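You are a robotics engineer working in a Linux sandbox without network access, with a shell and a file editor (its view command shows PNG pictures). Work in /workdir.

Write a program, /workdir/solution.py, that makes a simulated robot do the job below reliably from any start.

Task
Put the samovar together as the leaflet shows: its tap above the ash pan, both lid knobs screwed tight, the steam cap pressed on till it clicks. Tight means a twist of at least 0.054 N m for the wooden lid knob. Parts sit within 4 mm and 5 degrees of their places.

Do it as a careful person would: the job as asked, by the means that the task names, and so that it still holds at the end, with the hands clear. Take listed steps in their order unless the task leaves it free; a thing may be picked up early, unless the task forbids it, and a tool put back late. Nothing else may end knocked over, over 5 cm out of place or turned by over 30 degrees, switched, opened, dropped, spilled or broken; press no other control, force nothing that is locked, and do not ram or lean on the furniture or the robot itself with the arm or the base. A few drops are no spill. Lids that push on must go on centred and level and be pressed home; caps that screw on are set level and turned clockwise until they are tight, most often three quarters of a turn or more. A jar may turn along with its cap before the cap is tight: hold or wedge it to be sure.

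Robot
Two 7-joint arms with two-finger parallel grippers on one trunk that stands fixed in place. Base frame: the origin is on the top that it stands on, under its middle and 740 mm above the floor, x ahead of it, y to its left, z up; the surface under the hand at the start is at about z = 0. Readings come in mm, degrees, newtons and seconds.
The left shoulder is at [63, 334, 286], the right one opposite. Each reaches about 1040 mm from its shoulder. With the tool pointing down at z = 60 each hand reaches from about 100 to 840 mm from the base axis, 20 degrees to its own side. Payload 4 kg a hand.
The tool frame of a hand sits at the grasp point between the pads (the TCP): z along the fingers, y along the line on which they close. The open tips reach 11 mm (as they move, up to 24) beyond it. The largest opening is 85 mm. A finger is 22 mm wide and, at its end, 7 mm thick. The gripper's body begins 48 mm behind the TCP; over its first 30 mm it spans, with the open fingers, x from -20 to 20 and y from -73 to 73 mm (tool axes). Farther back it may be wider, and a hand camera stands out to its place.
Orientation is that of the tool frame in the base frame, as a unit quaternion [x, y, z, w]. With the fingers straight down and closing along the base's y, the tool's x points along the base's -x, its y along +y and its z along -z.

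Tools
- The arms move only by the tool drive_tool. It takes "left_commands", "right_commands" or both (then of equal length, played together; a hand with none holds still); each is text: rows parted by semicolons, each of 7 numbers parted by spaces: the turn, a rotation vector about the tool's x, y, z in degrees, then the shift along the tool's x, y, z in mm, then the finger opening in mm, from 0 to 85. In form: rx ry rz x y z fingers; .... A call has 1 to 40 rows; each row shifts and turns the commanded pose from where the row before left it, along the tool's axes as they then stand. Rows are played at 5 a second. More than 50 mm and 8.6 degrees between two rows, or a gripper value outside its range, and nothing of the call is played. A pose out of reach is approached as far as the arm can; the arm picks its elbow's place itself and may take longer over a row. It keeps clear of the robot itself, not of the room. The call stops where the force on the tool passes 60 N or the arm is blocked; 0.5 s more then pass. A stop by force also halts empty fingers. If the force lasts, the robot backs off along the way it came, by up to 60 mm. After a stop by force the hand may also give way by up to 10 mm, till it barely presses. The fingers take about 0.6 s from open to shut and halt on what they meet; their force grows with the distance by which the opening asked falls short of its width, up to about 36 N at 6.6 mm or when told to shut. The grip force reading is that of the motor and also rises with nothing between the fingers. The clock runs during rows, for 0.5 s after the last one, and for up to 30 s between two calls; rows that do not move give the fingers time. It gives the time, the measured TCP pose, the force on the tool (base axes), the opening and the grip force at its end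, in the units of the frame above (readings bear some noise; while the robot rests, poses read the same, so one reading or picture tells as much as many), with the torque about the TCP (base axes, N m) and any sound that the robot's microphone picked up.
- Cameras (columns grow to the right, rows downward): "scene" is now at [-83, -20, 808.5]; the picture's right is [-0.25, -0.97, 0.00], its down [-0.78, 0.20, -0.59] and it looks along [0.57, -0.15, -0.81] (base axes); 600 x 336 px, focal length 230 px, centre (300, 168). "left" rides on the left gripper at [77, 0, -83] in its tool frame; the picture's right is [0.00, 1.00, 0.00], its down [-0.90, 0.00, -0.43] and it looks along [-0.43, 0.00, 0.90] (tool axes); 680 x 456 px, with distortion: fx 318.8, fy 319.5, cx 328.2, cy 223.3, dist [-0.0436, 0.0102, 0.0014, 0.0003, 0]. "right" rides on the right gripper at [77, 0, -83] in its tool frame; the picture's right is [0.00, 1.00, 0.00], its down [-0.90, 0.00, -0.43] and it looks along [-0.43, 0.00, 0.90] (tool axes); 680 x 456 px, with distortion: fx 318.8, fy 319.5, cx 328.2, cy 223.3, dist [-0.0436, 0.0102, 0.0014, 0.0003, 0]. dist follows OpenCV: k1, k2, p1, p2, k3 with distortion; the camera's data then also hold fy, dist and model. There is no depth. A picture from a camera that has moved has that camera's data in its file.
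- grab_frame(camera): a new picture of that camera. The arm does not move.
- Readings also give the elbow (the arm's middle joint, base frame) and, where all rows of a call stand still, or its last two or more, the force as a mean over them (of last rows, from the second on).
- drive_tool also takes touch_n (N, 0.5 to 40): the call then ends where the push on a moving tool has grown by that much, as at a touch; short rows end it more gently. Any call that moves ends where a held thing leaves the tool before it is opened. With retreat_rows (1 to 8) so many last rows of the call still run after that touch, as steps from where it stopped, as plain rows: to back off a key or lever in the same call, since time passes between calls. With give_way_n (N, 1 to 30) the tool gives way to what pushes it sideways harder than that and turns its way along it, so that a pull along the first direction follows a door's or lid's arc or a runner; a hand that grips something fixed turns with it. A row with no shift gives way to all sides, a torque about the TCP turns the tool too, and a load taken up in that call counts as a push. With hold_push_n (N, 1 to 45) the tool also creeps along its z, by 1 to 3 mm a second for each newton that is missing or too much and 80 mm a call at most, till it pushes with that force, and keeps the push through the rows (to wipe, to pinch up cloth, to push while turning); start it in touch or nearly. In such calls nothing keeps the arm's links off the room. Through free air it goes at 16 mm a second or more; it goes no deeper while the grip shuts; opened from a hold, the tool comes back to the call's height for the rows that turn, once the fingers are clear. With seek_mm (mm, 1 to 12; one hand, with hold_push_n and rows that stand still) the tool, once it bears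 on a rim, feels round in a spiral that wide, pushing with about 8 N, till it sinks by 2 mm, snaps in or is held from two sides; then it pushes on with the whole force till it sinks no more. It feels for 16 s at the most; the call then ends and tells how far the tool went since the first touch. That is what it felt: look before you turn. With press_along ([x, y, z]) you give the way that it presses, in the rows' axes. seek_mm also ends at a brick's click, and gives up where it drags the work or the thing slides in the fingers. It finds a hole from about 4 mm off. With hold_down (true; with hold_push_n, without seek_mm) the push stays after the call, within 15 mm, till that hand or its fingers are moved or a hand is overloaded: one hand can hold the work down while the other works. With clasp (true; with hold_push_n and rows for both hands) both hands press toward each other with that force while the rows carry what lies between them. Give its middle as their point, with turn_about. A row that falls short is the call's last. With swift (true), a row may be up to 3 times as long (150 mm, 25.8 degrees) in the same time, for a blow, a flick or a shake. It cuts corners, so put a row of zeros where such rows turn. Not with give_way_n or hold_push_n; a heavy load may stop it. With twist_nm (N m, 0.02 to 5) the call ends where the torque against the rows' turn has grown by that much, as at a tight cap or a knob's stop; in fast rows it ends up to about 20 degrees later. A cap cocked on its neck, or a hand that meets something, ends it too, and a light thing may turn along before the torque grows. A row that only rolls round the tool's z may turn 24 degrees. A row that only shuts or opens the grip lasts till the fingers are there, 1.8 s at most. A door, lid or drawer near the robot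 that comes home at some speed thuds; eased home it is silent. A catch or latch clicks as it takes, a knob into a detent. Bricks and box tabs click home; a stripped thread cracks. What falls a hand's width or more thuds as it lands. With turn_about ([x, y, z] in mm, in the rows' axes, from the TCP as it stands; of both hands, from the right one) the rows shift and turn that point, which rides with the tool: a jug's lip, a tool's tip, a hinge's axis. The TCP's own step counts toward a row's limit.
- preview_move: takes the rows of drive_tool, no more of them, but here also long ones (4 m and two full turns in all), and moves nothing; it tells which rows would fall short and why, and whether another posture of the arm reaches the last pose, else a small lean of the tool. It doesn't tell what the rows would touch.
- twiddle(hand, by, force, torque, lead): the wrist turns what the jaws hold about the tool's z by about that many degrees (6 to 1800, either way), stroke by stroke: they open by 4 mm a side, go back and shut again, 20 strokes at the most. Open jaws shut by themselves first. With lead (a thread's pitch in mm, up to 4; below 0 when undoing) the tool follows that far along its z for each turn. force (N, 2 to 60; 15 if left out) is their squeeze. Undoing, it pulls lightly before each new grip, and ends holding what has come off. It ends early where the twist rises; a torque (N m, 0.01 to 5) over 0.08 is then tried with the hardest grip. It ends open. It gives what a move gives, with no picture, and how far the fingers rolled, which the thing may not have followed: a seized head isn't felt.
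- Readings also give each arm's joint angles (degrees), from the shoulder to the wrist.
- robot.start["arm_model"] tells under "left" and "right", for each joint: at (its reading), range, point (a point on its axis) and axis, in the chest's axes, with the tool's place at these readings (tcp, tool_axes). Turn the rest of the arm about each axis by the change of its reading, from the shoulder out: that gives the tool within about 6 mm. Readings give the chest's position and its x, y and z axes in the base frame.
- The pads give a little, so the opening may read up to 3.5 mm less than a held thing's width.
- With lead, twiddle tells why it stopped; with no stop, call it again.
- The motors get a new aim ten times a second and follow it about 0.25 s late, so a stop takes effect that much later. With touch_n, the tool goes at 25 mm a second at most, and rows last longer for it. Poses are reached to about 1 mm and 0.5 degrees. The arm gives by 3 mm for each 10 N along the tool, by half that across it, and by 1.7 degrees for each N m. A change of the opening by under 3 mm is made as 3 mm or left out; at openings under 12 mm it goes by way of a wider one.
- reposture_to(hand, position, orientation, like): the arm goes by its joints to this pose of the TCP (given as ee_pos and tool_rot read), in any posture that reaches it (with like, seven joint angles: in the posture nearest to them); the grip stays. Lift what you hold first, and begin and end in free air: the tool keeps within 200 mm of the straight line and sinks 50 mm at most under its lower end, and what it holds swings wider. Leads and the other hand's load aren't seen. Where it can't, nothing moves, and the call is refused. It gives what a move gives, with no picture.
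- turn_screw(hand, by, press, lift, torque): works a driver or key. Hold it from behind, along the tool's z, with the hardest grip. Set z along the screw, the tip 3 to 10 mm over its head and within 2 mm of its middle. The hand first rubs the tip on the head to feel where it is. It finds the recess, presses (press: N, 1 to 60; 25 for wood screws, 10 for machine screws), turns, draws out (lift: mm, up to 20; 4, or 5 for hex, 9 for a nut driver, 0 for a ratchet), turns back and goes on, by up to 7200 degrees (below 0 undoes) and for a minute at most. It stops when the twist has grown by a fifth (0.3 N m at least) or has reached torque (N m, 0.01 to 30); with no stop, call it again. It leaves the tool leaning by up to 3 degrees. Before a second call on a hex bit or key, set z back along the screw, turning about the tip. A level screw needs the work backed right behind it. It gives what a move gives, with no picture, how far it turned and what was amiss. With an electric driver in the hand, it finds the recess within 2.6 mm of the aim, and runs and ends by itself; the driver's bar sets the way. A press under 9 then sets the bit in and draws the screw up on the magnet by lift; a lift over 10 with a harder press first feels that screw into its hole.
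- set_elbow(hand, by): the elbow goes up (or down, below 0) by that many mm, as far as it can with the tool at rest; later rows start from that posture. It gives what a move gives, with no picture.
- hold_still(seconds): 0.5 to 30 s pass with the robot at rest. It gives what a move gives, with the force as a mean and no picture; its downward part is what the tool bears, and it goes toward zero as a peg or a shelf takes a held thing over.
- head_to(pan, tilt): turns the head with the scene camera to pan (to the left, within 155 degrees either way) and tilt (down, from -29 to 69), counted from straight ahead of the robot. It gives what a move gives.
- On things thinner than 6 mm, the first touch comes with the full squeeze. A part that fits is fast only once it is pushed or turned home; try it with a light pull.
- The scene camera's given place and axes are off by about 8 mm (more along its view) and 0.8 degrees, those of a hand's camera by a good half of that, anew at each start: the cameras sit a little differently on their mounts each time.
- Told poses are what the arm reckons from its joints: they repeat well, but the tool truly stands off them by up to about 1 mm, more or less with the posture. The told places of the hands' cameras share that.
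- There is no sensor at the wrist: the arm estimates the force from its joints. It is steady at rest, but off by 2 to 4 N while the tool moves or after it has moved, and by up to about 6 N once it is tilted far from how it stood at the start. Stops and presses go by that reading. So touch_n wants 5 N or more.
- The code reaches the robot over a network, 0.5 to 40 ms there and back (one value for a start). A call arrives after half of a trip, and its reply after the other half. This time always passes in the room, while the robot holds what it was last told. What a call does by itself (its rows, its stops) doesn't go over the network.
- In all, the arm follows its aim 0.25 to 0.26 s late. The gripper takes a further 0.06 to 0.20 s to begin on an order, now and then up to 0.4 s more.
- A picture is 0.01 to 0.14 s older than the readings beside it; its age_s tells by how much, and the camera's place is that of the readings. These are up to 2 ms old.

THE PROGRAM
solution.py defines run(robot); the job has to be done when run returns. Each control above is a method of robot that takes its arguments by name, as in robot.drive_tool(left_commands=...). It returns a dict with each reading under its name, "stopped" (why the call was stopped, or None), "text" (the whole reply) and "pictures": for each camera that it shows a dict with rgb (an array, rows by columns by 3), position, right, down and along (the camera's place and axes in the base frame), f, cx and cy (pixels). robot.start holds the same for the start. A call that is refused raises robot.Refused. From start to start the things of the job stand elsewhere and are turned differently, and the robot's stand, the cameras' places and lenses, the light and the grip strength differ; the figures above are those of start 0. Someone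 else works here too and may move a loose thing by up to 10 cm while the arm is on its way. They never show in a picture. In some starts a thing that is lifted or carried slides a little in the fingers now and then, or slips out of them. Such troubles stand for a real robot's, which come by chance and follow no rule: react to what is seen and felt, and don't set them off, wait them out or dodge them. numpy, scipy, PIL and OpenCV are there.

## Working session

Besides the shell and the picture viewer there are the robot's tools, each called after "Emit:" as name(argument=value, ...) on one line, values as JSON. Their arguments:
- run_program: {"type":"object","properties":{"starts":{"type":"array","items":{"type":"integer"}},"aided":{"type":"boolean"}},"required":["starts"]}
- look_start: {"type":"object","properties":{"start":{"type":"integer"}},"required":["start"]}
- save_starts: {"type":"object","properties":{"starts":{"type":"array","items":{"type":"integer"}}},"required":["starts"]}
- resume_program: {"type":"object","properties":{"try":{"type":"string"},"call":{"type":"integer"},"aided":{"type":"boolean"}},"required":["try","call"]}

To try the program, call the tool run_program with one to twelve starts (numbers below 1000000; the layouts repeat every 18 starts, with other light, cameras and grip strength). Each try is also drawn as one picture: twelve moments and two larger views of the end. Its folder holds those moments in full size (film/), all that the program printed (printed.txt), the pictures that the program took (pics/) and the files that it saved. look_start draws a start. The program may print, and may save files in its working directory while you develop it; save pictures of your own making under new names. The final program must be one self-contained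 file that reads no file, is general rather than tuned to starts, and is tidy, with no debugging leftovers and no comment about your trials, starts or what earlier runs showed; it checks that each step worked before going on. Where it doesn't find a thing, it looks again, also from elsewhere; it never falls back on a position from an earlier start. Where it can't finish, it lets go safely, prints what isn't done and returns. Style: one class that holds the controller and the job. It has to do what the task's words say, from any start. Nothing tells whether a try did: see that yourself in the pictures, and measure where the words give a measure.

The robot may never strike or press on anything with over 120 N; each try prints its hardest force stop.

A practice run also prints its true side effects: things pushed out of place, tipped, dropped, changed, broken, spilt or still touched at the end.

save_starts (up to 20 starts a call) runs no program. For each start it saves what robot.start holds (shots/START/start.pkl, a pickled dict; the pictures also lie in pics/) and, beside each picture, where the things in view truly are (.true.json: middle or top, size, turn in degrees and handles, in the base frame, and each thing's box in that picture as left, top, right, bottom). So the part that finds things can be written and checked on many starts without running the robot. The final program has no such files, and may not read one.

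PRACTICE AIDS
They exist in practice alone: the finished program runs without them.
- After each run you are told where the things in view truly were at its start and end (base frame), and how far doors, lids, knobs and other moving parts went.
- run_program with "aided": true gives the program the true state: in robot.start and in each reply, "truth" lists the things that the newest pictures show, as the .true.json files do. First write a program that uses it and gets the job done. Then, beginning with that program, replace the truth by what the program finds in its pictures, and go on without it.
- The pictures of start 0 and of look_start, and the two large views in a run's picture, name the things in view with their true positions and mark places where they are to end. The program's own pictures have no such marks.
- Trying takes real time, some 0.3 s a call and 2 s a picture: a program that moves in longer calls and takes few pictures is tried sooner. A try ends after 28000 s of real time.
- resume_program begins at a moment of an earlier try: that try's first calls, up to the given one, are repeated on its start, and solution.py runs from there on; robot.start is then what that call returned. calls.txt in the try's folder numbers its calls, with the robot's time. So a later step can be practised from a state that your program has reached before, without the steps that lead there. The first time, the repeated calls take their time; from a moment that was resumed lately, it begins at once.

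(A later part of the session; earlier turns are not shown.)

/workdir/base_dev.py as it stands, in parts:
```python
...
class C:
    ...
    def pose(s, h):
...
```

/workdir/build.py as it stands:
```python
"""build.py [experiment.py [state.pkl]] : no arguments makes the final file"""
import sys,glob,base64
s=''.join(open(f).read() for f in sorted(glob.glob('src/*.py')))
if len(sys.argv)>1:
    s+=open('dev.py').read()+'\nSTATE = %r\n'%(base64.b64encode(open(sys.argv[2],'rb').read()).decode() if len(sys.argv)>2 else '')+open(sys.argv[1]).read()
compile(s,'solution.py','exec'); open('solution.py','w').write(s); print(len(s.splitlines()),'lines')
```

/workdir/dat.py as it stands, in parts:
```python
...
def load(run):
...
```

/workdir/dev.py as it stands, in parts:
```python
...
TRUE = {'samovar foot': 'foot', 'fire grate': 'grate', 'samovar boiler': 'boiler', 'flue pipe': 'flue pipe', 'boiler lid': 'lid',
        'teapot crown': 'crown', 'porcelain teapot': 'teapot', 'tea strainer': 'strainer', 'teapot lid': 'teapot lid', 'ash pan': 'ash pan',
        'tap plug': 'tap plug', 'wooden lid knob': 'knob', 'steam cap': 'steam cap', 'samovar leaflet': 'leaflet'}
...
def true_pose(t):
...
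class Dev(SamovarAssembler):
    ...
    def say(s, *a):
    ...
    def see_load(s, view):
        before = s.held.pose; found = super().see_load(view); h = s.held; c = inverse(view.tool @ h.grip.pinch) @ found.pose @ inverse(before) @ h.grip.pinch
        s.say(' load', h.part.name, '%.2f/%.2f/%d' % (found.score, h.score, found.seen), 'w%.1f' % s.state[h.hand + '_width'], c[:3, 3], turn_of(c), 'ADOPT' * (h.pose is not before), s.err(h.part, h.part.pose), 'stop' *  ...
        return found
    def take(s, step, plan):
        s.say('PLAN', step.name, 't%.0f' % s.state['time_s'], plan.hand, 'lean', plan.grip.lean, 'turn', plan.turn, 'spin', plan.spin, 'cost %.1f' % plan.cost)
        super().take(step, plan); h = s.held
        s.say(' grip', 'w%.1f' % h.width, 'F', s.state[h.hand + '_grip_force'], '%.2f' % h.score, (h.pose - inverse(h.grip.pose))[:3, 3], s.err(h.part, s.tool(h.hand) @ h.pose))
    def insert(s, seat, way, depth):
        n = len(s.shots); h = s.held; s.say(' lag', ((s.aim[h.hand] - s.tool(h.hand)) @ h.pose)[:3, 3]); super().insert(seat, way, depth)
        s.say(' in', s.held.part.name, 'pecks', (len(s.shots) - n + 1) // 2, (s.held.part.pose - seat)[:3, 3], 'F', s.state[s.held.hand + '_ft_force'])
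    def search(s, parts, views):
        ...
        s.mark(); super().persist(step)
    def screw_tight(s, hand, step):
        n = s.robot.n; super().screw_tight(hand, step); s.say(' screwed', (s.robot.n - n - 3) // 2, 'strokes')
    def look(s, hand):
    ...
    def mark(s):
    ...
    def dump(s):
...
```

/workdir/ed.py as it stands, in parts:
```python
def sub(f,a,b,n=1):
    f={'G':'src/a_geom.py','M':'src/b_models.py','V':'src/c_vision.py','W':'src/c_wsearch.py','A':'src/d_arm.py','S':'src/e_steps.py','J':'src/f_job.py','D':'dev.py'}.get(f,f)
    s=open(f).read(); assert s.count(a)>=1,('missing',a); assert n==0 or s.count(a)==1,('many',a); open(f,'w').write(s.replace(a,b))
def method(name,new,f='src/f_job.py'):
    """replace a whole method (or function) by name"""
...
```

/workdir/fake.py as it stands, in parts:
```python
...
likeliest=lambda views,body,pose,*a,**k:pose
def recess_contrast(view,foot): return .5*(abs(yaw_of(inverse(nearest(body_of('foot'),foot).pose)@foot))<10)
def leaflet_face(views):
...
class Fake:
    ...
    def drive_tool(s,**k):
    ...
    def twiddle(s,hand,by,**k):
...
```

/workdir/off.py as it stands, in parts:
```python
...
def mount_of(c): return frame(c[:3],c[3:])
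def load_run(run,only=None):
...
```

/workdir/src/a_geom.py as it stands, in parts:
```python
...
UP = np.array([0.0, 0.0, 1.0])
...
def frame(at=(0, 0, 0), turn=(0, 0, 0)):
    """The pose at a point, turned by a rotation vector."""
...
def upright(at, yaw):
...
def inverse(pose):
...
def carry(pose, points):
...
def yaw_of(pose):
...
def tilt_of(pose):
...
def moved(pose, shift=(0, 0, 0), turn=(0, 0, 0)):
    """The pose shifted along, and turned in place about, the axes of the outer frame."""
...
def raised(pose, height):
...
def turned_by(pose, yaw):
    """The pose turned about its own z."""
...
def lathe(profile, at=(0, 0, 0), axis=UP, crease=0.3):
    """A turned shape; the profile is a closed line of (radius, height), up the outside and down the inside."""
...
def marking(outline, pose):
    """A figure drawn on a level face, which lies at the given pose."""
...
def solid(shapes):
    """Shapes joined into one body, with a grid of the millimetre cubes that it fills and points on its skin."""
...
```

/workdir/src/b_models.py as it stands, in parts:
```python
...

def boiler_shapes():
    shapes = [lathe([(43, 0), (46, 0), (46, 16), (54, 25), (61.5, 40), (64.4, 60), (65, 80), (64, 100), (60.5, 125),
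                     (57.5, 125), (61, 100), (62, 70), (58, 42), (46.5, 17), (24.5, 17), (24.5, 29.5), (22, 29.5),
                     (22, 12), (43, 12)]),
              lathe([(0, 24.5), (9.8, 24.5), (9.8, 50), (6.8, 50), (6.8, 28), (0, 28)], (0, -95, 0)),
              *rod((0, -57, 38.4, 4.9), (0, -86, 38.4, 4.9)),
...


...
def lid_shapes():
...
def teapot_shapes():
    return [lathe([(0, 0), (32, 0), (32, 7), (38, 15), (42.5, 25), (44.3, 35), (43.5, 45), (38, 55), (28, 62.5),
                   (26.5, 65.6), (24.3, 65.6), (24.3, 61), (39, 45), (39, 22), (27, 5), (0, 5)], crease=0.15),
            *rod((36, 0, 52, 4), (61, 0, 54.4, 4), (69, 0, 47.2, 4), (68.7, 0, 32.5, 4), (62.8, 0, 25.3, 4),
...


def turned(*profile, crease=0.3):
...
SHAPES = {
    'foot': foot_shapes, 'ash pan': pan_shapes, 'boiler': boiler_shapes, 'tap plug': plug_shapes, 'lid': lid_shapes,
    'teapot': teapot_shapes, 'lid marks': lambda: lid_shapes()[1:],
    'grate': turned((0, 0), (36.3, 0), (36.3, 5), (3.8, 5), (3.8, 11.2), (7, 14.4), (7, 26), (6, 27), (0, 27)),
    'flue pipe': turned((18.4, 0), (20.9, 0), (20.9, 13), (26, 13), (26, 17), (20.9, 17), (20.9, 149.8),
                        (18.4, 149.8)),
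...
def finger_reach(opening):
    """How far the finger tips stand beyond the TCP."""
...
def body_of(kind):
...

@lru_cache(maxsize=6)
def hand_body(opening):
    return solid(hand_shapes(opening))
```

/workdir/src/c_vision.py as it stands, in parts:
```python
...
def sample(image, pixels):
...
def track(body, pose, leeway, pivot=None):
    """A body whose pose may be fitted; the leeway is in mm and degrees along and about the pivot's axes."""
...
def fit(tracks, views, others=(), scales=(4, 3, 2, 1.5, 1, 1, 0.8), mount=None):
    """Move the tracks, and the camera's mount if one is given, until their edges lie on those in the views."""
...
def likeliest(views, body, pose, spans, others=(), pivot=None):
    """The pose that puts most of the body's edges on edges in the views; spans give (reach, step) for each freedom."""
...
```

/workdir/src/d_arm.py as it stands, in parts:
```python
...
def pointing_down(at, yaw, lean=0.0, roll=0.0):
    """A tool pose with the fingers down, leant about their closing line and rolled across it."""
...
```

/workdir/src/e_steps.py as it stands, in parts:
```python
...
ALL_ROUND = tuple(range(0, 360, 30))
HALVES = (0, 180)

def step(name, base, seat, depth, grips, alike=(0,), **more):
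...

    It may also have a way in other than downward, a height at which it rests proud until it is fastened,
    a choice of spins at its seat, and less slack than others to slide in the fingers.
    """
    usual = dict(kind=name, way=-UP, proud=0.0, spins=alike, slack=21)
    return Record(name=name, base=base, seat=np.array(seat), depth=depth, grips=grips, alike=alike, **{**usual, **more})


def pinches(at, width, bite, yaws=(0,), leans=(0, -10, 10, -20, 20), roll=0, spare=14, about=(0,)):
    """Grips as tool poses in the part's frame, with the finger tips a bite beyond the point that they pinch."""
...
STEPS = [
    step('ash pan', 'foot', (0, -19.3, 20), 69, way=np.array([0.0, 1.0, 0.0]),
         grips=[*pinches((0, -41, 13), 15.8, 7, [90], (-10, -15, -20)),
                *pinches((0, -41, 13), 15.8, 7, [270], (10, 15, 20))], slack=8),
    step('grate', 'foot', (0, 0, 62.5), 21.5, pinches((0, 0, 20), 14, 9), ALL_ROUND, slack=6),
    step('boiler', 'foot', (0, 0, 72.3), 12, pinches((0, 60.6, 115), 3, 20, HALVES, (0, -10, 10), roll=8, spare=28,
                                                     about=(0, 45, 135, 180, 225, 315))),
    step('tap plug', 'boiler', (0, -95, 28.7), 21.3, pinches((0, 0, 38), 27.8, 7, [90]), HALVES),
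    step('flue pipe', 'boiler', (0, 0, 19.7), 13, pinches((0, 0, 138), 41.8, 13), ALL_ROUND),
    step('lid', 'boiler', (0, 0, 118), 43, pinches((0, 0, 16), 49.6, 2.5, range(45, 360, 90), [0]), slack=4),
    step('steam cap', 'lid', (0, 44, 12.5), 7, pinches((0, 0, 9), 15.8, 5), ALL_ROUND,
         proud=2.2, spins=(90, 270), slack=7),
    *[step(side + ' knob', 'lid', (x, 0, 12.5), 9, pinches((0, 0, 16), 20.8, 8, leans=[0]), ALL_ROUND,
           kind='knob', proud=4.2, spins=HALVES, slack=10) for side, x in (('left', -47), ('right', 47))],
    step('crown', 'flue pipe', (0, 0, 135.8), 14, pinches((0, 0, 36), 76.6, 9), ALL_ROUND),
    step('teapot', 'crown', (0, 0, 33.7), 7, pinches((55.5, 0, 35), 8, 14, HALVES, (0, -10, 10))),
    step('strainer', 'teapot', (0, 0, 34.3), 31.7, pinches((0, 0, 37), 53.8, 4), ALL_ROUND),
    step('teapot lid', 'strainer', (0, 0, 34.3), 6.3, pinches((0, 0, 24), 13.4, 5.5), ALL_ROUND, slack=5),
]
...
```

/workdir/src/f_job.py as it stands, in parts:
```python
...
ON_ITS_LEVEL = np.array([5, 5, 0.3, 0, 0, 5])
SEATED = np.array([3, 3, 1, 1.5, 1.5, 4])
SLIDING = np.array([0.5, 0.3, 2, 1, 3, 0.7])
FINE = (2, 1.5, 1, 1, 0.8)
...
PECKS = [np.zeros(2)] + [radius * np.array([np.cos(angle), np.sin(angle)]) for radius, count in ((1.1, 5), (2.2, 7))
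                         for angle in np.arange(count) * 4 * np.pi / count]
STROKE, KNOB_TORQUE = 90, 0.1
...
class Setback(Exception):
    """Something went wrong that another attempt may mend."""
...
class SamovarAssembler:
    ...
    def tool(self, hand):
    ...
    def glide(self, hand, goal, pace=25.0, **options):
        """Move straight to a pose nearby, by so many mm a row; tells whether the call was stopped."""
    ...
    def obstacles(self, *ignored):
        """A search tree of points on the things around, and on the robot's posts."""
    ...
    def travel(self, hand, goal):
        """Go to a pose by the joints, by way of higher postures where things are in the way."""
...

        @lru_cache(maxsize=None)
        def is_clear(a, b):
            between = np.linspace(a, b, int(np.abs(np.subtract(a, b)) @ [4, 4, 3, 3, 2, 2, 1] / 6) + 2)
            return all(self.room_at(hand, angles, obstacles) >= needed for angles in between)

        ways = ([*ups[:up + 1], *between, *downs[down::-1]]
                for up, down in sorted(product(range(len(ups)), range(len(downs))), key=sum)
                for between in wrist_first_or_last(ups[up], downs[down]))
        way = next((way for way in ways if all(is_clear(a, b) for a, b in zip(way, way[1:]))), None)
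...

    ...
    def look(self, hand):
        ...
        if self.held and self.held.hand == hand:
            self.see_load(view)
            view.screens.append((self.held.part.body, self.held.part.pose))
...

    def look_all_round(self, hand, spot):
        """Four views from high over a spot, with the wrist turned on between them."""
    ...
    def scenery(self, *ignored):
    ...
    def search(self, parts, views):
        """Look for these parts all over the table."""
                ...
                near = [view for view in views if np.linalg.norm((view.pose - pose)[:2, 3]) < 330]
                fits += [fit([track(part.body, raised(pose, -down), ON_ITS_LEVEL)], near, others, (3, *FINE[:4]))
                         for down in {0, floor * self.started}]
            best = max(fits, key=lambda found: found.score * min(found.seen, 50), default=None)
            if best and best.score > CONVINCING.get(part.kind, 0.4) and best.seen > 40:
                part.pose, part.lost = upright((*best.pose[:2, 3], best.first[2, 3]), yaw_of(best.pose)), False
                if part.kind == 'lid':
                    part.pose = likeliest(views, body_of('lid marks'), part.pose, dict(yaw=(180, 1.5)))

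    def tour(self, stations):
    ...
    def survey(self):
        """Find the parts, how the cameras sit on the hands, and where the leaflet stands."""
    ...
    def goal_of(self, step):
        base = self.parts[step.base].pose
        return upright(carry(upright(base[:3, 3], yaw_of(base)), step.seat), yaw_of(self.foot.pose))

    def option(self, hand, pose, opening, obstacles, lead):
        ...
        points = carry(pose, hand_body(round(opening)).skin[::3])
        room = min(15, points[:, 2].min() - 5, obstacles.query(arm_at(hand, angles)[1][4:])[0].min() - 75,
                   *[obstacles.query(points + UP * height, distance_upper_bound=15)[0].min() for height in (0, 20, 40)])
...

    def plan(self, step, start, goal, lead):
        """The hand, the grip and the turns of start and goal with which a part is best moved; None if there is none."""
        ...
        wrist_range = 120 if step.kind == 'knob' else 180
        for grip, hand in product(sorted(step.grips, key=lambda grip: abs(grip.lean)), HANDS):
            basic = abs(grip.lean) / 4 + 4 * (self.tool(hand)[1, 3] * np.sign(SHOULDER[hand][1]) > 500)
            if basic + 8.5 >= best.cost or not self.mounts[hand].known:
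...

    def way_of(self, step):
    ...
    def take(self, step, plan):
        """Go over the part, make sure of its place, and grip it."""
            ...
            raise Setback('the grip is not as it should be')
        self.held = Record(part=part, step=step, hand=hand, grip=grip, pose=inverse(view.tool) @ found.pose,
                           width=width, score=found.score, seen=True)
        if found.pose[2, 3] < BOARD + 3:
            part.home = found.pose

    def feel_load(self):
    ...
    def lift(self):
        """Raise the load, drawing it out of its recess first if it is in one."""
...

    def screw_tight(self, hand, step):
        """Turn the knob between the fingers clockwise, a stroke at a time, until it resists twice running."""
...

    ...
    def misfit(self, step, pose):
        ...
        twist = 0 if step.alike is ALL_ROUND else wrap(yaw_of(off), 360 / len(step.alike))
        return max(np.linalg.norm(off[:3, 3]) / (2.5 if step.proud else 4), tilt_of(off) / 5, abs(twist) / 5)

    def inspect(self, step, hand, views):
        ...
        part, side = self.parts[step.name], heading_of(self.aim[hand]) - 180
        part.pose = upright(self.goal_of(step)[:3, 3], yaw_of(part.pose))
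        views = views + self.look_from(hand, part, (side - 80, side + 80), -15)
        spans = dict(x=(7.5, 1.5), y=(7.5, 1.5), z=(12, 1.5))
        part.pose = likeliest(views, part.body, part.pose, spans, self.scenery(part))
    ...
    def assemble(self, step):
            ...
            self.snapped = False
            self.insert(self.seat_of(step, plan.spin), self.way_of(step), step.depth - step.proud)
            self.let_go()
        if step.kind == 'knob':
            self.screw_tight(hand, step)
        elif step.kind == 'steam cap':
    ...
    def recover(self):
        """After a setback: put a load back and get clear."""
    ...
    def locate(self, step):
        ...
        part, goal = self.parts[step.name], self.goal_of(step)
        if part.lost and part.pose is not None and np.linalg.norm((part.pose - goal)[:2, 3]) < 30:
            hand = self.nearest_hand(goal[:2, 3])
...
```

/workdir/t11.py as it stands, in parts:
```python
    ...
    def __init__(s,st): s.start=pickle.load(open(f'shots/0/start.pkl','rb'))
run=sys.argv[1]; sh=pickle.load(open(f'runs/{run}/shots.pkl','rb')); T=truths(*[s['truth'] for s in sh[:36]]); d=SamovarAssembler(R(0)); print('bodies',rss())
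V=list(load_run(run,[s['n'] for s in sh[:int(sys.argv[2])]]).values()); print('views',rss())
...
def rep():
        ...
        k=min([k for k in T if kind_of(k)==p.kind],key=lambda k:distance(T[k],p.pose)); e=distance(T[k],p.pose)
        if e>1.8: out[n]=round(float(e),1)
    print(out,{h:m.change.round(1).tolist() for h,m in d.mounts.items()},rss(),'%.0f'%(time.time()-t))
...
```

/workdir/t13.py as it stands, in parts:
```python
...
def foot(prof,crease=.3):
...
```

```bash
cd /workdir; cat > t19.py <<'E'
from off import *
def pot(p):
    a,b,c,d,e,f,g,h=p
    return solid([lathe([(0, 0), (32, 0), (32, 7), (38, 15), (g, 25), (a, 35), (b, 45), (h,51), (c, 56), (d+1.5, 62.5), (d, f), (e, f), (e, 62), (39, 45), (39, 22), (27, 5), (0, 5)], crease=0.15),*teapot_shapes()[1:]])
D=[]
for run in ('016_start125','016_start126','016_start128'):
    L=open(f'runs/{run}/lines.txt').read().split('\n')
    for l,m in zip(L,L[1:]):
        a=re.match(r'(\d+) take teapot \d',l)
        if a and ' grip ' in m:
            V=list(load_run(run,[int(a[1]),int(m.split()[0])]).values()); D.append((V,V[1].s['poses']['teapot']))
for run in ('016_start120','016_start122','016_start127'):
    sh=pickle.load(open(f'runs/{run}/shots.pkl','rb')); V=list(load_run(run,[s['n'] for s in sh[:16]]).values()); P=sh[17]['poses']['teapot']
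    m=eval(re.search(r'mounts (\{.*\})',open(f'runs/{run}/lines.txt').read())[1])
    for v in V: v.pose=v.told@mount_of(np.array(m[v.hand]))
    D.append(([v for v in V if np.linalg.norm((v.pose-P)[:2,3])<300][:4],P))
def sc(b,loud=False):
    r=[fit([track(b,Q,[2,2,.8,.1,.1,3])],V,(),(3,2,1.5,1,.8)) for V,Q in D]
    if loud: print([(round(f.score,2),round(f.pose[2,3],1)) for f in r])
    return np.mean([f.score for f in r])
print(sc(body_of('teapot'),True))
p=np.array([44.3,43.5,37,26.5,24.3,65.6,42.5,41]); best=sc(pot(p),True)
for step in (.8,.4):
    for i in range(len(p)):
        for sg in (1,-1):
            while True:
                q=p.copy(); q[i]+=sg*step; s=sc(pot(q))
                if s>best+.001: p,best=q,s
                else: break
    print(p,best,flush=True)
sc(pot(p),True)
E
time python t19.py
```

```text
[(np.float64(0.72), np.float64(8.2)), (np.float64(0.54), np.float64(9.8)), (np.float64(0.56), np.float64(10.3)), (np.float64(0.61), np.float64(8.0)), (np.float64(0.81), np.float64(8.2)), (np.float64(0.71), np.float64(7.7)), (np.float64(0.79), np.float64(8.4))]
0.6767621720573958
[(np.float64(0.73), np.float64(8.2)), (np.float64(0.6), np.float64(9.7)), (np.float64(0.59), np.float64(9.9)), (np.float64(0.61), np.float64(8.0)), (np.float64(0.81), np.float64(8.1)), (np.float64(0.71), np.float64(7.5)), (np.float64(0.79), np.float64(8.3))]
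[44.3 43.5 37.  26.5 24.3 65.6 42.5 40.2] 0.7019047461769023
[44.3 43.5 36.2 26.5 24.3 65.6 42.5 40.2] 0.7056991547002422
[(np.float64(0.73), np.float64(8.2)), (np.float64(0.65), np.float64(9.9)), (np.float64(0.64), np.float64(10.1)), (np.float64(0.62), np.float64(8.0)), (np.float64(0.81), np.float64(8.1)), (np.float64(0.71), np.float64(7.5)), (np.float64(0.79), np.float64(8.3))]
real	0m19.619s
user	0m19.169s
sys	0m0.170s
```

```bash
cd /workdir; python - <<'E'
import pickle
s=pickle.load(open('runs/016_start128/shots.pkl','rb'))
seen={}
for x in s[:16]:
    for t in x['truth']: seen[t['name'],round(t['centre'][1]/20)]=t
for t in seen.values(): print(t['name'],t['centre'],t['size'],t['yaw'])
E
sed -n 1,85p src/d_arm.py | tail -52
```

```text
samovar foot [474.0, -212.0, 42.0] [124.0, 124.0, 84.0] 100.0
fire grate [614.0, -462.0, 22.0] [73.0, 73.0, 27.0] 90.0
samovar boiler [453.0, -437.0, 71.0] [190.0, 186.0, 125.0] 90.0
flue pipe [394.0, -575.0, 83.0] [52.0, 52.0, 150.0] 90.0
boiler lid [443.0, 16.0, 19.0] [124.0, 124.0, 22.0] 90.0
teapot crown [573.0, -9.0, 29.0] [77.0, 77.0, 41.0] 90.0
porcelain teapot [519.0, 171.0, 41.0] [149.0, 88.0, 66.0] 180.0
tea strainer [643.0, 151.0, 29.0] [54.0, 54.0, 41.0] 90.0
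teapot lid [397.0, 171.0, 23.0] [52.0, 52.0, 30.0] 90.0
ash pan [613.0, -357.0, 21.0] [70.0, 94.0, 26.0] 90.0
tap plug [491.0, -577.0, 35.0] [28.0, 17.0, 54.0] 90.0
wooden lid knob [648.0, -34.0, 21.0] [21.0, 21.0, 26.0] 90.0
wooden lid knob [648.0, 21.0, 21.0] [21.0, 21.0, 26.0] 90.0
steam cap [648.0, 76.0, 17.0] [16.0, 16.0, 18.0] 90.0
teapot board [523.0, 91.0, 4.0] [320.0, 320.0, 8.0] 90.0
    upper = unit(along * line + np.sqrt(UPPER_ARM ** 2 - along ** 2) * outward)
    back = upper[:, :2] @ line[:2] < 0
    first = np.c_[np.arctan2(upper[:, 1], upper[:, 0]) + np.pi * back, np.arccos(upper[:, 2]) * (1 - 2 * back)]
    turn = Rotation.from_euler('ZY', first)
    lower = turn.inv().apply(unit(wrist - shoulder - UPPER_ARM * upper))
    second = np.c_[np.arctan2(lower[:, 1], lower[:, 0]), np.arccos(lower[:, 2])]
    rest = (turn * Rotation.from_euler('ZY', second)).inv().as_matrix() @ (pose[:3, :3] * [-1, -1, 1])
    third = np.c_[np.arctan2(rest[:, 1, 2], rest[:, 0, 2]), np.arccos(np.clip(rest[:, 2, 2], -1, 1)),
                  np.arctan2(rest[:, 2, 1], -rest[:, 2, 0])]
    angles = wrap(np.degrees(np.c_[first, second, third]) * SENSE[hand])
    margins = np.minimum(angles - LOWEST, HIGHEST - angles).min(1)
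    best = np.argmax(np.minimum(margins, 15) - np.degrees(np.abs(swing[:, 0])) / 10)
    return angles[best], margins[best]


def arm_at(hand, angles):
    """The tool's pose at these angles, and points along the middle of the arm's links."""
    angles = np.asarray(angles, float) * SENSE[hand]
    pose, joints = frame(SHOULDER[hand]), [SHOULDER[hand]]
    for turns, length in zip(np.split(angles, [2, 4]), (UPPER_ARM, FOREARM, WRIST_TO_TCP)):
        pose[:3, :3] = pose[:3, :3] @ Rotation.from_euler('ZYZ'[:len(turns)], turns, degrees=True).as_matrix()
        pose[:3, 3] += pose[:3, 2] * length
        joints.append(pose[:3, 3].copy())
    joints[-1] = carry(pose, -170 * UP)
    return pose @ upright((0, 0, 0), 180), np.vstack([spaced(a, b, 40) for a, b in zip(joints, joints[1:])])


def looking_at(point, distance, yaw, lean):
    """The tool pose that shows the point in the open part of the hand camera's picture."""
    pose = pointing_down((0, 0, 0), yaw, lean)
    sight = np.array([-np.sin(np.radians(17.5)), 0, np.cos(np.radians(17.5))])
    return moved(pose, point - carry(pose, CAMERA + distance * sight))


def higher_postures(hand, angles):
    """The posture and ever higher ones: straight up while that is in reach, then drawn back at the shoulder."""
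    postures = [np.array(angles)]
    for _ in range(6):
        higher, margin = joint_angles(hand, raised(arm_at(hand, postures[-1])[0], 60))
        if margin < 3 or np.abs(higher - postures[-1]).max() > 45:
            higher = np.clip(postures[-1] + [0, -7, 0, 0, 0, 7, 0], LOWEST + 2, HIGHEST - 2)
        postures.append(higher)
    return [tuple(posture.tolist()) for posture in postures]


def wrist_first_or_last(start, end):
    """Stops between two postures that leave a long turn of the last joint to a quicker move of its own."""
    change = np.subtract(end, start)
    spare = np.sign(change[6]) * (abs(change[6]) - np.abs(change[:6]).max())
    if spare * np.sign(change[6]) < 30:
        return [[]]
    return [[(*start[:6], start[6] + spare)], [(*end[:6], end[6] - spare)], []]Traceback (most recent call last):
  File "<stdin>", line 6, in <module>
KeyError: 'size'
```

View /workdir/start0/pics/000_scene.png

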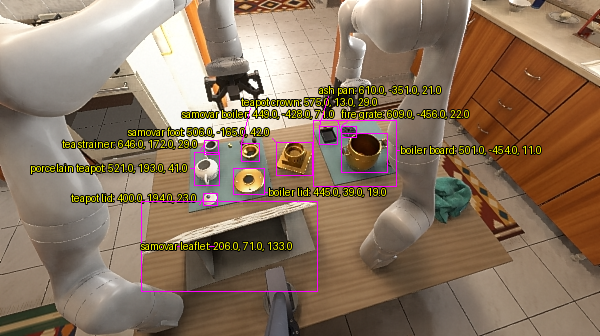

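```bash
cd /workdir; cp -r src src_016; python - <<'E'
from ed import *
sub('M','''def boiler_shapes():''','''def grate_shapes():
    slot = [(12.1, -1.9), (30, -1.9), (30, 1.9), (12.1, 1.9)]
    return [lathe([(0, 0), (36.3, 0), (36.3, 4.6), (3.8, 4.6), (3.8, 11), (7, 14), (7, 25.7), (6, 26.7), (0, 26.7)]),
            *[marking(slot, upright((0, 0, 4.6), yaw)) for yaw in range(0, 360, 36)]]


def boiler_shapes():''')
sub('M','''    'foot': foot_shapes, 'ash pan': pan_shapes, 'boiler': boiler_shapes, 'tap plug': plug_shapes, 'lid': lid_shapes,
    'teapot': teapot_shapes, 'lid marks': lambda: lid_shapes()[1:],
    'grate': turned((0, 0), (36.3, 0), (36.3, 5), (3.8, 5), (3.8, 11.2), (7, 14.4), (7, 26), (6, 27), (0, 27)),
''','''    'foot': foot_shapes, 'ash pan': pan_shapes, 'grate': grate_shapes, 'boiler': boiler_shapes, 'tap plug': plug_shapes,
    'lid': lid_shapes, 'teapot': teapot_shapes,
''')
sub('M','''(44.3, 35), (43.5, 45), (38, 55), (28, 62.5),
                   (26.5, 65.6), (24.3, 65.6), (24.3, 61), (39, 45), (39, 22), (27, 5), (0, 5)], crease=0.15),''','''(44.3, 35), (43.5, 45), (40.2, 51), (36.2, 56),
                   (28, 62.5), (26.5, 65.6), (24.3, 65.6), (24.3, 62), (39, 45), (39, 22), (27, 5), (0, 5)],
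                  crease=0.15),''')
sub('M','''@lru_cache(maxsize=6)
def hand_body''','''@lru_cache(maxsize=None)
def marks_of(kind):
    """What tells a round part's yaw: all of it but its turned main shape."""
    return solid(SHAPES[kind]()[1:])


@lru_cache(maxsize=6)
def hand_body''')
sub('V','''def recess_contrast(''','''def facing(views, kind, pose):
    """The pose turned so that a round part's marks lie where the views show them."""
    if kind not in ('grate', 'boiler', 'lid', 'teapot'):
        return pose
    return likeliest(views, marks_of(kind), pose, dict(yaw=(180, 1.5)), pivot=pose)


def recess_contrast(''')
sub('J','''                fits += [fit([track(part.body, raised(pose, -down), ON_ITS_LEVEL)], near, others, (3, *FINE[:4]))
                         for down in {0, floor * self.started}]
''','''                for down in {0, floor * self.started}:
                    rough = fit([track(part.body, raised(pose, -down), ON_ITS_LEVEL)], near, others, (3, 2, 1.5))
                    start = facing(near, part.kind, upright((*rough.pose[:2, 3], floor - down), yaw_of(rough.pose)))
                    fits.append(fit([track(part.body, start, ON_ITS_LEVEL)], near, others, (1.5, 1, 1)))
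''')
sub('J','''                if part.kind == 'lid':
                    part.pose = likeliest(views, body_of('lid marks'), part.pose, dict(yaw=(180, 1.5)))
''','')
# steps
sub('S','''HALVES = (0, 180)''','''TENTHS = tuple(range(0, 360, 36))
HALVES = (0, 180)''')
sub('S','''    It may also have a way in other than downward, a height at which it rests proud until it is fastened,
    a choice of spins at its seat, and less slack than others to slide in the fingers.
    """
    usual = dict(kind=name, way=-UP, proud=0.0, spins=alike, slack=21)''','''    It may also have a way in other than downward, a height at which it rests proud until it is fastened, a choice of
    spins at its seat, a firmer push, less slack to slide in the fingers, and a yaw that it is set ahead by because
    tightening the knobs drags it back.
    """
    usual = dict(kind=name, way=-UP, proud=0.0, spins=alike, push=5, slack=16, ahead=0.0)''')
sub('S',"(10, 15, 20))], slack=8),","(10, 15, 20))], slack=10),")
sub('S',"pinches((0, 0, 20), 14, 9), ALL_ROUND, slack=6),","pinches((0, 0, 20), 14, 12), TENTHS),")
sub('S',"about=(0, 45, 135, 180, 225, 315))),","about=(0, 45, 135, 180, 225, 315)), ahead=1.5),")
sub('S',"27.8, 7, [90]), HALVES),","27.8, 7, [90]), HALVES, ahead=1.5),")
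sub('S',"range(45, 360, 90), [0]), slack=4),","range(45, 360, 90), [0]), slack=4,\n         ahead=3.0),")
sub('S',"proud=2.2, spins=(90, 270), slack=7),","proud=2.2, spins=(90, 270), push=12, slack=9),")
sub('S',"proud=4.2, spins=HALVES, slack=10)","proud=4.2, spins=HALVES, push=12, slack=12)")
sub('S',"8, 14, HALVES, (0, -10, 10))),","8, 14, [0], (0, -10, 10))),")
sub('S',"13.4, 5.5), ALL_ROUND, slack=5),","13.4, 5.5), ALL_ROUND, slack=8),")
sub('J',"step.seat), yaw_of(self.foot.pose))","step.seat), yaw_of(self.foot.pose) + step.ahead)")
E
grep -n "" src/d_arm.py | sed -n 1,22p; python - <<'E'
from off import *
import pickle
for run,n in (('016_start126',437),('016_start125',441)):
    s=[s for s in pickle.load(open(f'runs/{run}/shots.pkl','rb')) if s['n']==n][0]; print(run,s['inhand'][:3,3])
st=[s for s in STEPS if s.name=='teapot'][0]; print(inverse(st.grips[0].pose)[:3,3])
E
```

```text
1:
2:
3:# ---------------------------------------------------------------- the arms
4:
5:HANDS = ('right', 'left')
6:SHOULDER = {'left': np.array([60, 330, 285.8]), 'right': np.array([60, -330, 285.8])}
7:SENSE = {'left': np.array([-1, 1, 1, 1, 1, 1, 1]), 'right': np.array([1, 1, -1, 1, -1, 1, -1])}
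8:LOWEST = np.array([-175, -126, -175, 2, -175, -117, -175])
9:HIGHEST = np.array([175, 126, 175, 145, 175, 117, 175])
10:UPPER_ARM, FOREARM, WRIST_TO_TCP = 420.8, 314.4, 309.5
11:CAMERA = np.array([77.0, 0.0, -83.0])
12:
13:
14:def pointing_down(at, yaw, lean=0.0, roll=0.0):
15:    """A tool pose with the fingers down, leant about their closing line and rolled across it."""
16:    return upright(at, yaw) @ frame(turn=(roll, 0, 0)) @ frame(turn=(0, 180 + lean, 0))
17:
18:
19:def heading_of(pose):
20:    """The yaw of a tool that points down."""
21:    return np.degrees(np.arctan2(-pose[0, 1], pose[1, 1]))
22:
016_start126 [55.55 -0.72 45.06]
016_start125 [-55.3    0.14  45.27]
[55.5   0.   44.97]
```

```bash
cd /workdir; python - <<'E'
from ed import *
method('pinches','''
def pinches(at, width, bite, yaws=(0,), leans=(0, -10, 10, -20, 20), roll=0, spare=14, about=(0,), cost=0):
    """Grips as tool poses in the part's frame, with the finger tips a bite beyond the point that they pinch.

    A part that is held by its middle is a little nearer to the camera's side than its outline suggests.
    """
    return [Record(pose=upright((0, 0, 0), turn) @ pointing_down(at, yaw, lean, roll if yaw < 180 else -roll)
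                   @ frame(UP * (bite - finger_reach(width))), width=width, cost=cost + abs(lean) / 4,
                   pinch=frame(UP * (finger_reach(width) - bite), (0, -lean, 0)),
                   bias=frame((0 if any(at[:2]) else 0.7, 0, 0)),
                   opening=min(width + spare, 85), release=min(width + spare - 6, 85))
            for turn in about for yaw in yaws for lean in leans]
''','src/e_steps.py')
sub('S',"""    step('teapot', 'crown', (0, 0, 33.7), 7, pinches((55.5, 0, 35), 8, 14, [0], (0, -10, 10))),""",
"""    step('teapot', 'crown', (0, 0, 33.7), 7,
         grips=[*pinches((55.5, 0, 35), 8, 14, [0], (0, -10, 10)), *pinches((55.5, 0, 35), 8, 14, [180], [0], cost=8)]),""")
sub('J',"sorted(step.grips, key=lambda grip: abs(grip.lean))","sorted(step.grips, key=lambda grip: grip.cost)")
sub('J',"basic = abs(grip.lean) / 4 + 4 *","basic = grip.cost + 4 *")
sub('J',"room = min(15, points[:, 2].min() - 5, ","room = min(15, 2 * points[:, 2].min(), ")
sub('D',"'lean', plan.grip.lean,","'gc', plan.grip.cost,")
sub('J','''        self.held = Record(part=part, step=step, hand=hand, grip=grip, pose=inverse(view.tool) @ found.pose,
                           width=width, score=found.score, seen=True)
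''','''        in_hand = inverse(view.tool) @ found.pose
        self.held = Record(part=part, step=step, hand=hand, grip=grip, width=width, seen=True,
                           pose=grip.bias @ in_hand, shown=in_hand)
        shown = self.follow_load(view, (-3, 3), 0)
        self.held.shown, self.held.score = inverse(view.tool) @ shown.pose, shown.score
''')
method('see_load','''
    def follow_load(self, view, slides, swing):
        """Fit the load to a view where it was and where it may have slid or swung to, and keep the likelier fit."""
        held, others = self.held, self.scenery()
        body, before, pinch = held.part.body, view.tool @ held.shown, view.tool @ held.grip.pinch
        spans = dict(z=(np.ptp(slides) / 2, 1), pitch=(swing, 1.5))
        start = likeliest([view], body, moved(before, pinch[:3, 2] * np.mean(slides)), spans, others, pinch)
        stayed, slid = (fit([track(body, pose, SLIDING, pinch)], [view], others, FINE) for pose in (before, start))
        return slid if (slid.score - stayed.score - 0.03) * min(slid.seen, stayed.seen) > 2 else stayed

    def see_load(self, view):
        """Keep up with a part that has slid or swung in the fingers."""
        self.feel_load()
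        held = self.held
        found = self.follow_load(view, (-8, held.step.slack), 27)
        shown = inverse(view.tool) @ found.pose
        change = shown @ inverse(held.shown)
        at_pinch = inverse(held.grip.pinch) @ change @ held.grip.pinch
        if found.score > 0.72 * held.score and (np.linalg.norm(at_pinch[:3, 3]) > 1.5 or tilt_of(at_pinch) > 2.2):
            held.pose, held.shown = change @ held.pose, shown
        held.part.pose, held.seen = view.tool @ held.pose, found.score > 0.5 * held.score
        return found
''')
sub('D',"before = s.held.pose; found = super().see_load(view); h = s.held; c = inverse(view.tool @ h.grip.pinch) @ found.pose @ inverse(before) @ h.grip.pinch","before = s.held.shown; found = super().see_load(view); h = s.held; c = inverse(view.tool @ h.grip.pinch) @ found.pose @ inverse(before) @ h.grip.pinch")
sub('D',"'ADOPT' * (h.pose is not before)","'ADOPT' * (h.shown is not before)")
method('insert','''
    def insert(self, seat, way, depth, push=5):
        """Feel the load into its place; where it stands on a rim, try again where the rim pushed it."""
        held, hand, level = self.held, self.held.hand, way[2] == 0
        sides = np.array([np.cross(way, UP), UP / 2] if level else np.eye(3)[:2])
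        lag = ((self.aim[hand] - self.tool(hand)) @ held.pose)[:3, 3]
        lag -= way * (lag @ way)
        pecks, pushed = list(PECKS), np.zeros(2)
        while pecks:
            self.look(hand)
            end = moved(seat, pecks.pop(0) @ sides + lag + 0.9 * UP * level) @ inverse(held.pose)
            self.glide(hand, moved(end, -way * (depth + 2.5)), 4)
            self.glide(hand, moved(end, way * (2 if level else 3 + 0.3 * push)), 2 if level else 1.5, touch_n=push)
            pushed += sides @ (((self.tool(hand) - self.aim[hand]) @ held.pose)[:3, 3] + lag)
            self.look(hand)
            short = (seat - held.part.pose)[:3, 3] @ way
            if short < -3.5:
                raise Setback('nothing bears it')
            if short < min(depth / 2, 3.3) and tilt_of(inverse(seat) @ held.part.pose) < 5:
                return
            self.glide(hand, moved(self.aim[hand], -way * (depth + 5 - short)), 4)
            pecks.sort(key=lambda offset: round(np.linalg.norm(offset - 1.5 * pushed), 1))
        raise Setback('it does not go in')
''')
sub('D',"def insert(s, seat, way, depth):","def insert(s, seat, way, depth, push=5):")
sub('D',"super().insert(seat, way, depth)","super().insert(seat, way, depth, push)")
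sub('D',"(len(s.shots) - n + 1) // 2","(len(s.shots) - n) // 2")
sub('J',"self.way_of(step), step.depth - step.proud)","self.way_of(step), step.depth - step.proud, step.push)")
method('screw_tight','''
    def screw_tight(self, hand):
        """Turn the knob between the fingers clockwise, a stroke at a time, until it resists twice running."""
        middle, stops = self.aim[hand], 0
        for count in range(32):
            if self.glide(hand, turned_by(raised(middle, -0.2 * min(count, 16)), -STROKE / 2)):
                raise Setback('the fingers met something')
            self.state = self.robot.twiddle(hand=hand, by=STROKE, force=15, torque=KNOB_TORQUE, lead=1.0)
            self.aim[hand] = self.tool(hand)
            stops = stops + 1 if self.state['stopped'] else 0
            if stops == 2:
                self.glide(hand, raised(middle, -3))
                return
        raise Setback('it does not get tight')
''')
sub('J',"self.screw_tight(hand, step)","self.screw_tight(hand)")
sub('D',"def screw_tight(s, hand, step):","def screw_tight(s, hand):")
sub('D',"super().screw_tight(hand, step); s.say(' screwed', (s.robot.n - n - 3) // 2, 'strokes')","super().screw_tight(hand); s.say(' screwed', (s.robot.n - n - 1) // 2, 'strokes')")
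sub('J',"return max(np.linalg.norm(off[:3, 3]) / (2.5 if step.proud else 4), tilt_of(off) / 5, abs(twist) / 5)",
"return max(np.linalg.norm(off[:3, 3] / ((7, 7, 2.5) if step.proud else 4)), tilt_of(off) / 5, abs(twist) / 5)")
sub('J',"        part.pose = upright(self.goal_of(step)[:3, 3], yaw_of(part.pose))\n        views = views +","        part.pose = upright((*part.pose[:2, 3], self.goal_of(step)[2, 3]), yaw_of(part.pose))\n        views = views +")
sub('J',"spans = dict(x=(7.5, 1.5), y=(7.5, 1.5), z=(12, 1.5))","spans = dict(x=(12, 1.5), y=(12, 1.5), z=(9, 1.5))")
sub('J',"np.linalg.norm((part.pose - goal)[:2, 3]) < 30:","np.linalg.norm((part.pose - goal)[:2, 3]) < 30 + step.depth:")
E
cat > t20.py <<'E'
"""confirm/inspect of the grate with the slots"""
from off import *
b=body_of('grate')
for run in sorted(r.split('/')[1] for r in glob.glob('runs/016_*/lines.txt')):
    L=open(f'runs/{run}/lines.txt').read(); a=re.search(r'(\d+) confirm grate',L)
    if not a: continue
    n=int(a[1]); V=load_run(run,[n-4,n,n+4,n+8]); v=V[n]; P=v.s['poses']; t=[t for t in v.s['truth'] if t['name']=='fire grate'][0]; T=true_pose(t)
    others=[(body_of('foot'),P['foot']),(body_of('ash pan'),P['ash pan'])]; G=upright(carry(P['foot'],np.array([0,0,62.5])),t['yaw'])
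    f=fit([track(b,G,SEATED)],[v],others,FINE); h=fit([track(b,G,SEATED)],[V[n-4]],others,FINE); vs=[V[k] for k in (n,n+4,n+8) if k in V and not V[k].s['held']]
    Q=likeliest(vs,b,G,dict(x=(12,1.5),y=(12,1.5),z=(15,1.5)),others); g=fit([track(b,Q,SEATED*[1,1,3,3,3,1])],vs,others,FINE)
    print(run[-3:],'held %.2f/%d confirm %.2f/%d'%(h.score,h.seen,f.score,f.seen),(f.pose-T)[:3,3],'inspect %.2f/%d'%(g.score,g.seen),(g.pose-T)[:3,3])
E
python t20.py; sed -i 's/    if e>1.8: out\[n\]=round(float(e),1)/    y=wrap(yaw_of(inverse(T[k])@p.pose),{"grate":36,"foot":90,"tap plug":180}.get(n,360)) if n in ("grate","foot","tap plug","boiler","lid","teapot","ash pan") else 0\n        if e>1.8 or abs(y)>2: out[n]=round(float(e),1),round(float(y))/' t11.py; for r in 120 123; do python t11.py 016_start$r 16 | tail -2; done; python t11.py 016_start131 24 | tail -2
```

```text
120 held 0.18/171 confirm 0.30/266 [-0.2  -0.17  0.59] inspect 0.47/769 [-0.12  0.24  0.95]
121 held 0.29/173 confirm 0.54/263 [-0.34 -0.66  0.39] inspect 0.58/772 [-0.19 -0.62  0.61]
122 held 0.36/168 confirm 0.63/268 [ 0.21 -0.59  0.42] inspect 0.63/249 [-0.66 -0.44 -1.63]
123 held 0.34/175 confirm 0.59/267 [0.21 0.25 0.28] inspect 0.63/759 [0.41 0.47 0.73]
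125 held 0.26/181 confirm 0.47/263 [ 0.26 -0.19  0.56] inspect 0.53/775 [ 0.17 -0.01  0.63]
126 held 0.27/176 confirm 0.48/267 [ 0.9  -0.4   0.57] inspect 0.53/779 [ 1.13 -0.2   1.01]
128 held 0.19/180 confirm 0.46/274 [-0.49 -0.67  0.25] inspect 0.51/794 [-0.38 -0.88  0.62]
129 held 0.28/172 confirm 0.48/263 [-0.37  0.33  0.46] inspect 0.48/264 [-0.02  0.41  1.26]
130 held 0.34/172 confirm 0.45/263 [-1.06 -0.55  0.58] inspect 0.45/773 [-0.79 -0.86  0.31]
131 held 0.31/181 confirm 0.52/273 [0.   0.16 0.02] inspect 0.54/795 [ 0.01  0.34 -0.17]
{'ash pan': (191.5, 13), 'grate': (304.2, -14), 'boiler': (408.0, -167), 'tap plug': (1.2, 3)} {'right': [5.1, -1.2, 0.7, -0.0, 0.3, 0.3], 'left': [-5.0, 3.9, -4.1, -0.5, 0.0, 0.6]} 257 38
1288 281
{'ash pan': (158.7, 0), 'grate': (266.3, 5), 'boiler': (241.4, -180), 'tap plug': (0.7, -2)} {'right': [-0.4, 1.1, -9.1, -0.2, 0.1, 0.1], 'left': [1.0, 4.2, -0.2, -0.2, -0.1, -0.3]} 261 38
1316 287
{'ash pan': (81.5, -2), 'tap plug': (0.3, 5)} {'right': [2.7, 0.7, -3.2, 0.0, -0.0, 0.4], 'left': [2.7, 2.4, 9.7, 0.4, 0.2, -0.3]} 307 42
1232 309
```

```bash
cd /workdir; sed -i 's/for s in sh\[:36\]\]/for s in sh[:int(sys.argv[2])]]/' t11.py; (for r in 120 121; do python t11.py 016_start$r 16 | tail -2 | head -1; done) & (python t11.py 016_start123 16 | tail -2 | head -1;  python t11.py 016_start131 24 | tail -2 | head -1); wait
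cat > x7.py <<'E'
def experiment(d):
    import random
    rng = random.Random(int(abs(d.state['right_ee_pos'][0] * 10 + d.state['left_ee_pos'][1] * 7 + d.state['left_ee_pos'][0] * 1000)))
    d.survey(); d.front_known = True
    board = [t for s in d.shots for t in s['truth'] if t['name'] == 'boiler board'][0]; bx, by = board['centre'][:2]; d.say('board', board)
    flat = [(x, y) for x in (610, 670) for y in (by + 200, by + 262, by + 324)] + [(x, y) for x in (290,) for y in (by - 60, by + 10, by + 80, by + 150, by + 220)] + [(bx + 110, by - 100)]
    edges = [(bx - 160, by + 90), (bx - 100, by + 160), (bx + 20, by + 160), (bx - 160, by - 30)]
    steps = {s.name: s for s in STEPS}; out = []
    for name in ('tap plug', 'flue pipe', 'left knob', 'right knob', 'steam cap', 'crown', 'strainer', 'teapot lid', 'teapot'):
        step, part = steps[name], d.parts[name]
        h, v, edge = rng.choice((35, 35, 80, 160, 280)), rng.choice((0, 100, 200, 200)), rng.random() < 0.2
        try:
            if part.lost: continue
            obst = d.obstacles(part); R = np.ptp(part.body.rough[:, 0]) / 2
            spots = [np.array(p) + [rng.uniform(-3, 3), rng.uniform(-3, 3)] for p in (edges if edge else []) + rng.sample(flat, len(flat))]
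            for n, p in enumerate(spots):
                if obst.query([[*p, z] for z in (10, 40, 80)])[0].min() < R + 22: continue
                spot = upright((*p, 8 + h), yaw_of(part.pose)); plan = d.plan(step, part.pose, spot, 20 * UP)
                if plan: break
            else: d.say('no spot', name); continue
            edge = edge and n < 4; hand = plan.hand
            d.take(step, plan); d.lift()
            over = turned_by(spot, plan.spin) @ inverse(d.held.pose)
            fall = 0.3 + np.sqrt(2 * (h + 8) / 9810); way = np.array([1., 0, 0]) if p[0] > 450 else np.array([0, 1., 0])
            d.travel(hand, moved(over, -way * v * (0.4 + fall - 0.25))); d.look(hand)
            sh = over[:3, :3].T @ way * v / 5; w = d.held.grip.release + 6; d.held = None
            d.state = d.robot.drive_tool(**{hand + '_commands': ';'.join('0 0 0 %.2f %.2f %.2f %.1f' % (*sh * (k < 5), 0 if k < 2 else w) for k in range(9))}); d.opening[hand] = w; d.aim[hand] = d.tool(hand)
            heard = re.findall(r'heard: (.*)', d.state['text'])
            d.glide(hand, raised(d.aim[hand], max(0, 230 - d.aim[hand][2, 3])) if d.aim[hand][2, 3] < 230 else d.aim[hand], 20); d.look(hand)
            ts = [t for t in d.robot.truth if TRUE.get(t['name']) == part.kind]
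            t = min(ts, key=lambda t: np.linalg.norm(np.array(t['centre'][:2]) - p)) if ts else None
            d.say('DROP', name, 'h', h, 'v', v, 'edge' * edge, heard, t and ((np.array(t['centre'][:2]) - p).round(), 'z', t['foot_top_z'], 'tilt', t['tilt']))
            if t: part.pose = upright((*t['centre'][:2], t['foot_top_z'][0]), t['yaw'])
            else: part.lost = True
        except Setback as e:
            d.say('SETBACK', name, e)
            if d.held: d.recover()
            d.look(hand); d.say('AFTER', name, [(t['centre'], t['tilt']) for t in d.robot.truth if TRUE.get(t['name']) == part.kind]); part.lost = True
        d.dump()
    for spot in ((600, by + 260), (330, by + 60), (450, by + 120)): d.look_all_round('right', np.array(spot))
    d.mark()
E
python build.py x7.py
```

```text
{'tap plug': (0.7, -2)} {'right': [-0.4, 1.1, -9.1, -0.2, 0.1, 0.1], 'left': [1.0, 4.2, -0.2, -0.2, -0.1, -0.3]} 260 37
{'tap plug': (1.2, 3)} {'right': [5.1, -1.2, 0.7, -0.0, 0.3, 0.3], 'left': [-5.0, 3.9, -4.1, -0.5, 0.0, 0.6]} 262 38
{} {'right': [-0.3, 0.3, -4.3, 0.3, -0.6, 0.1], 'left': [0.5, -1.4, 5.9, -0.2, 0.1, -0.5]} 257 35
{'tap plug': (0.3, 5)} {'right': [2.7, 0.7, -3.2, 0.0, -0.0, 0.4], 'left': [2.7, 2.4, 9.7, 0.4, 0.2, -0.3]} 309 45
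1699 lines
```

```bash
cd /workdir; cat fake.py | head -70; timeout 550 python fake.py 0 quiet 2>&1 | tail -5
```

```text
"""a kinematic stand-in with oracle vision, to catch plain bugs: python fake.py START [loud] [trouble...]"""
import sys,pickle,json,glob,os,numpy as np,time
exec(open('solution.py').read())
st=sys.argv[1]; S=pickle.load(open(f'shots/{st}/start.pkl','rb')); truth=[]
for f in glob.glob(f'shots/{st}/pics/*.true.json'):
    for t in json.load(open(f))['things']:
        if not any(t['name']==u['name'] and t['centre']==u['centre'] for u in truth): truth.append(t)
TROUBLE=sys.argv[3:]
W=[Record(kind=TRUE[t['name']],pose=true_pose(t),t=t) for t in truth if t['name'] in TRUE]
LEAF=[w for w in W if w.kind=='leaflet']; W=[w for w in W if w.kind!='leaflet']
assert len(W)==14,[w.kind for w in W]
def nearest(body,pose):
    k=[k for k in SHAPES if body_of(k) is body][0]; k='lid' if k=='lid marks' else k
    return min([w for w in W if w.kind==k],key=lambda w:distance(w.pose,pose))
def like(w,pose):
    p=w.pose; per={'foot':90,'tap plug':180,'lid':360,'ash pan':360,'boiler':360,'teapot':360}.get(w.kind,1e-3)
    d=yaw_of(inverse(p)@pose); return turned_by(p,d-wrap(d,per))
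def fit(tracks,views,others=(),scales=(),mount=None):
    for t in tracks:
        w=nearest(t.body,t.pose); ok=distance(w.pose,t.pose)<14 and len(views)
        t.score=.7 if ok else .1; t.seen=100
        if ok: t.pose=like(w,t.pose)
    return tracks[0]
likeliest=lambda views,body,pose,*a,**k:pose
def recess_contrast(view,foot): return .5*(abs(yaw_of(inverse(nearest(body_of('foot'),foot).pose)@foot))<10)
def leaflet_face(views):
    if not LEAF: return np.zeros((0,3))
    t=LEAF[0].t; P=upright([*t['centre'][:2],0],t['yaw'])
    return carry(P,[(x,-96+z*.5,z) for x in range(-210,211,10) for z in range(0,270,10)])
def free_pixels(v): return None
def make_view(p,m=None): return Record(pose=frame(p['position']),told=frame(p['position']),screens=[])
def search(s,parts,views):
    for p in parts: p.lost=True
    for p in parts:
        c=[w for w in W if w.kind==p.kind and not any(q.pose is not None and not q.lost and q.kind==p.kind and distance(q.pose,w.pose)<9 for q in s.parts.values())
           and sum(np.linalg.norm((v.pose-w.pose)[:2,3])<250 for v in views)>1]
        if c: p.pose=turned_by(c[0].pose,90*(p.kind=='foot')); p.lost=False
def calibrate(s,h,views): s.mounts[h].known=any(v.hand==h for v in views)
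SamovarAssembler.search=search; SamovarAssembler.calibrate=calibrate
class Fake:
    class Refused(Exception): pass
    def __init__(s): s.start=dict(S,truth=[],stopped=None,text=''); s.s=dict(s.start); s.held=None; s.turned=0; s.cost={}; s.nheld=0
    def put(s,h,T,q,dt,what):
        s.s=dict(s.s,stopped=None,text=''); s.s[h+'_ee_pos']=T[:3,3].tolist(); s.s[h+'_tool_rot']=Rotation.from_matrix(T[:3,:3]).as_quat().tolist(); s.s['time_s']+=dt
        s.cost[what]=s.cost.get(what,0)+dt
        if q is None:
            q,m=joint_angles(h,T); assert m>0,('reach',T)
        s.s[h+'_joint angles']=list(q)
        if s.held and s.held[0]==h:
            s.held[1].pose=T@s.held[2]; s.nheld+=1
            if 'drop:'+s.held[1].kind.replace(' ','_') in TROUBLE and s.nheld==2:
                TROUBLE.remove('drop:'+s.held[1].kind.replace(' ','_')); w=s.held[1]; w.pose=upright((*(w.pose[:2,3]+5),8),yaw_of(w.pose)+10); s.held=None; s.s[h+'_width']=0
        return s.s
    def T(s,h): return frame(s.s[h+'_ee_pos'],Rotation.from_quat(s.s[h+'_tool_rot']).as_rotvec(degrees=True))
    def drive_tool(s,**k):
        h='left' if 'left_commands' in k else 'right'; T=T0=s.T(h); rows=[[float(x) for x in r.split()] for r in k[h+'_commands'].split(';')]
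        assert len(rows)<=40; stop=None; dt=.5; text=''
        for v in rows:
            assert np.linalg.norm(v[3:6])<=50 and np.linalg.norm(v[:3])<=8.6 and 0<=v[6]<=85,v
            T2=T@frame(v[3:6],v[:3]); dt+=max(.2,np.linalg.norm(v[3:6])/25*('touch_n' in k))
            if s.held and s.held[0]==h and 'touch_n' in k:
                w=s.held[1]; P=T2@s.held[2]; step=[x for x in STEPS if x.kind==w.kind][0]
                z=8 if np.linalg.norm((P-W0.pose)[:2,3])>110 else SEAT[step.name]+step.proud
                if P[2,3]<z and step.way[2]: T=raised(T2,z-P[2,3]); stop="row's line"; break
            if not s.held and k.get('touch_n',0)>=16: text='heard: snap'; w=[w for w in W if w.kind=='steam cap'][0]; w.pose[2,3]=SEAT['steam cap']; stop="row's line"; break
            T=T2
        q=s.s[h+'_joint angles']; roll=np.abs(T[:3,2:]-T0[:3,2:]).max()<.01
        s.put(h,T,[*q[:6],q[6]+SENSE[h][6]*sum(r[2] for r in rows)] if roll else None,dt,'roll' if roll and len(rows)>1 else 'drive'); o=rows[-1][6]
        assert abs(s.s[h+'_joint angles'][6])<=175
        if o==0 and not s.held and s.s[h+'_width']>0:
  File "<string>", line 1652, in run
  File "<string>", line 1663, in experiment
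IndexError: list index out of range

0 sim 69 {'drive': 6, 'roll': 44, 'reposture': 18} cpu 2
```

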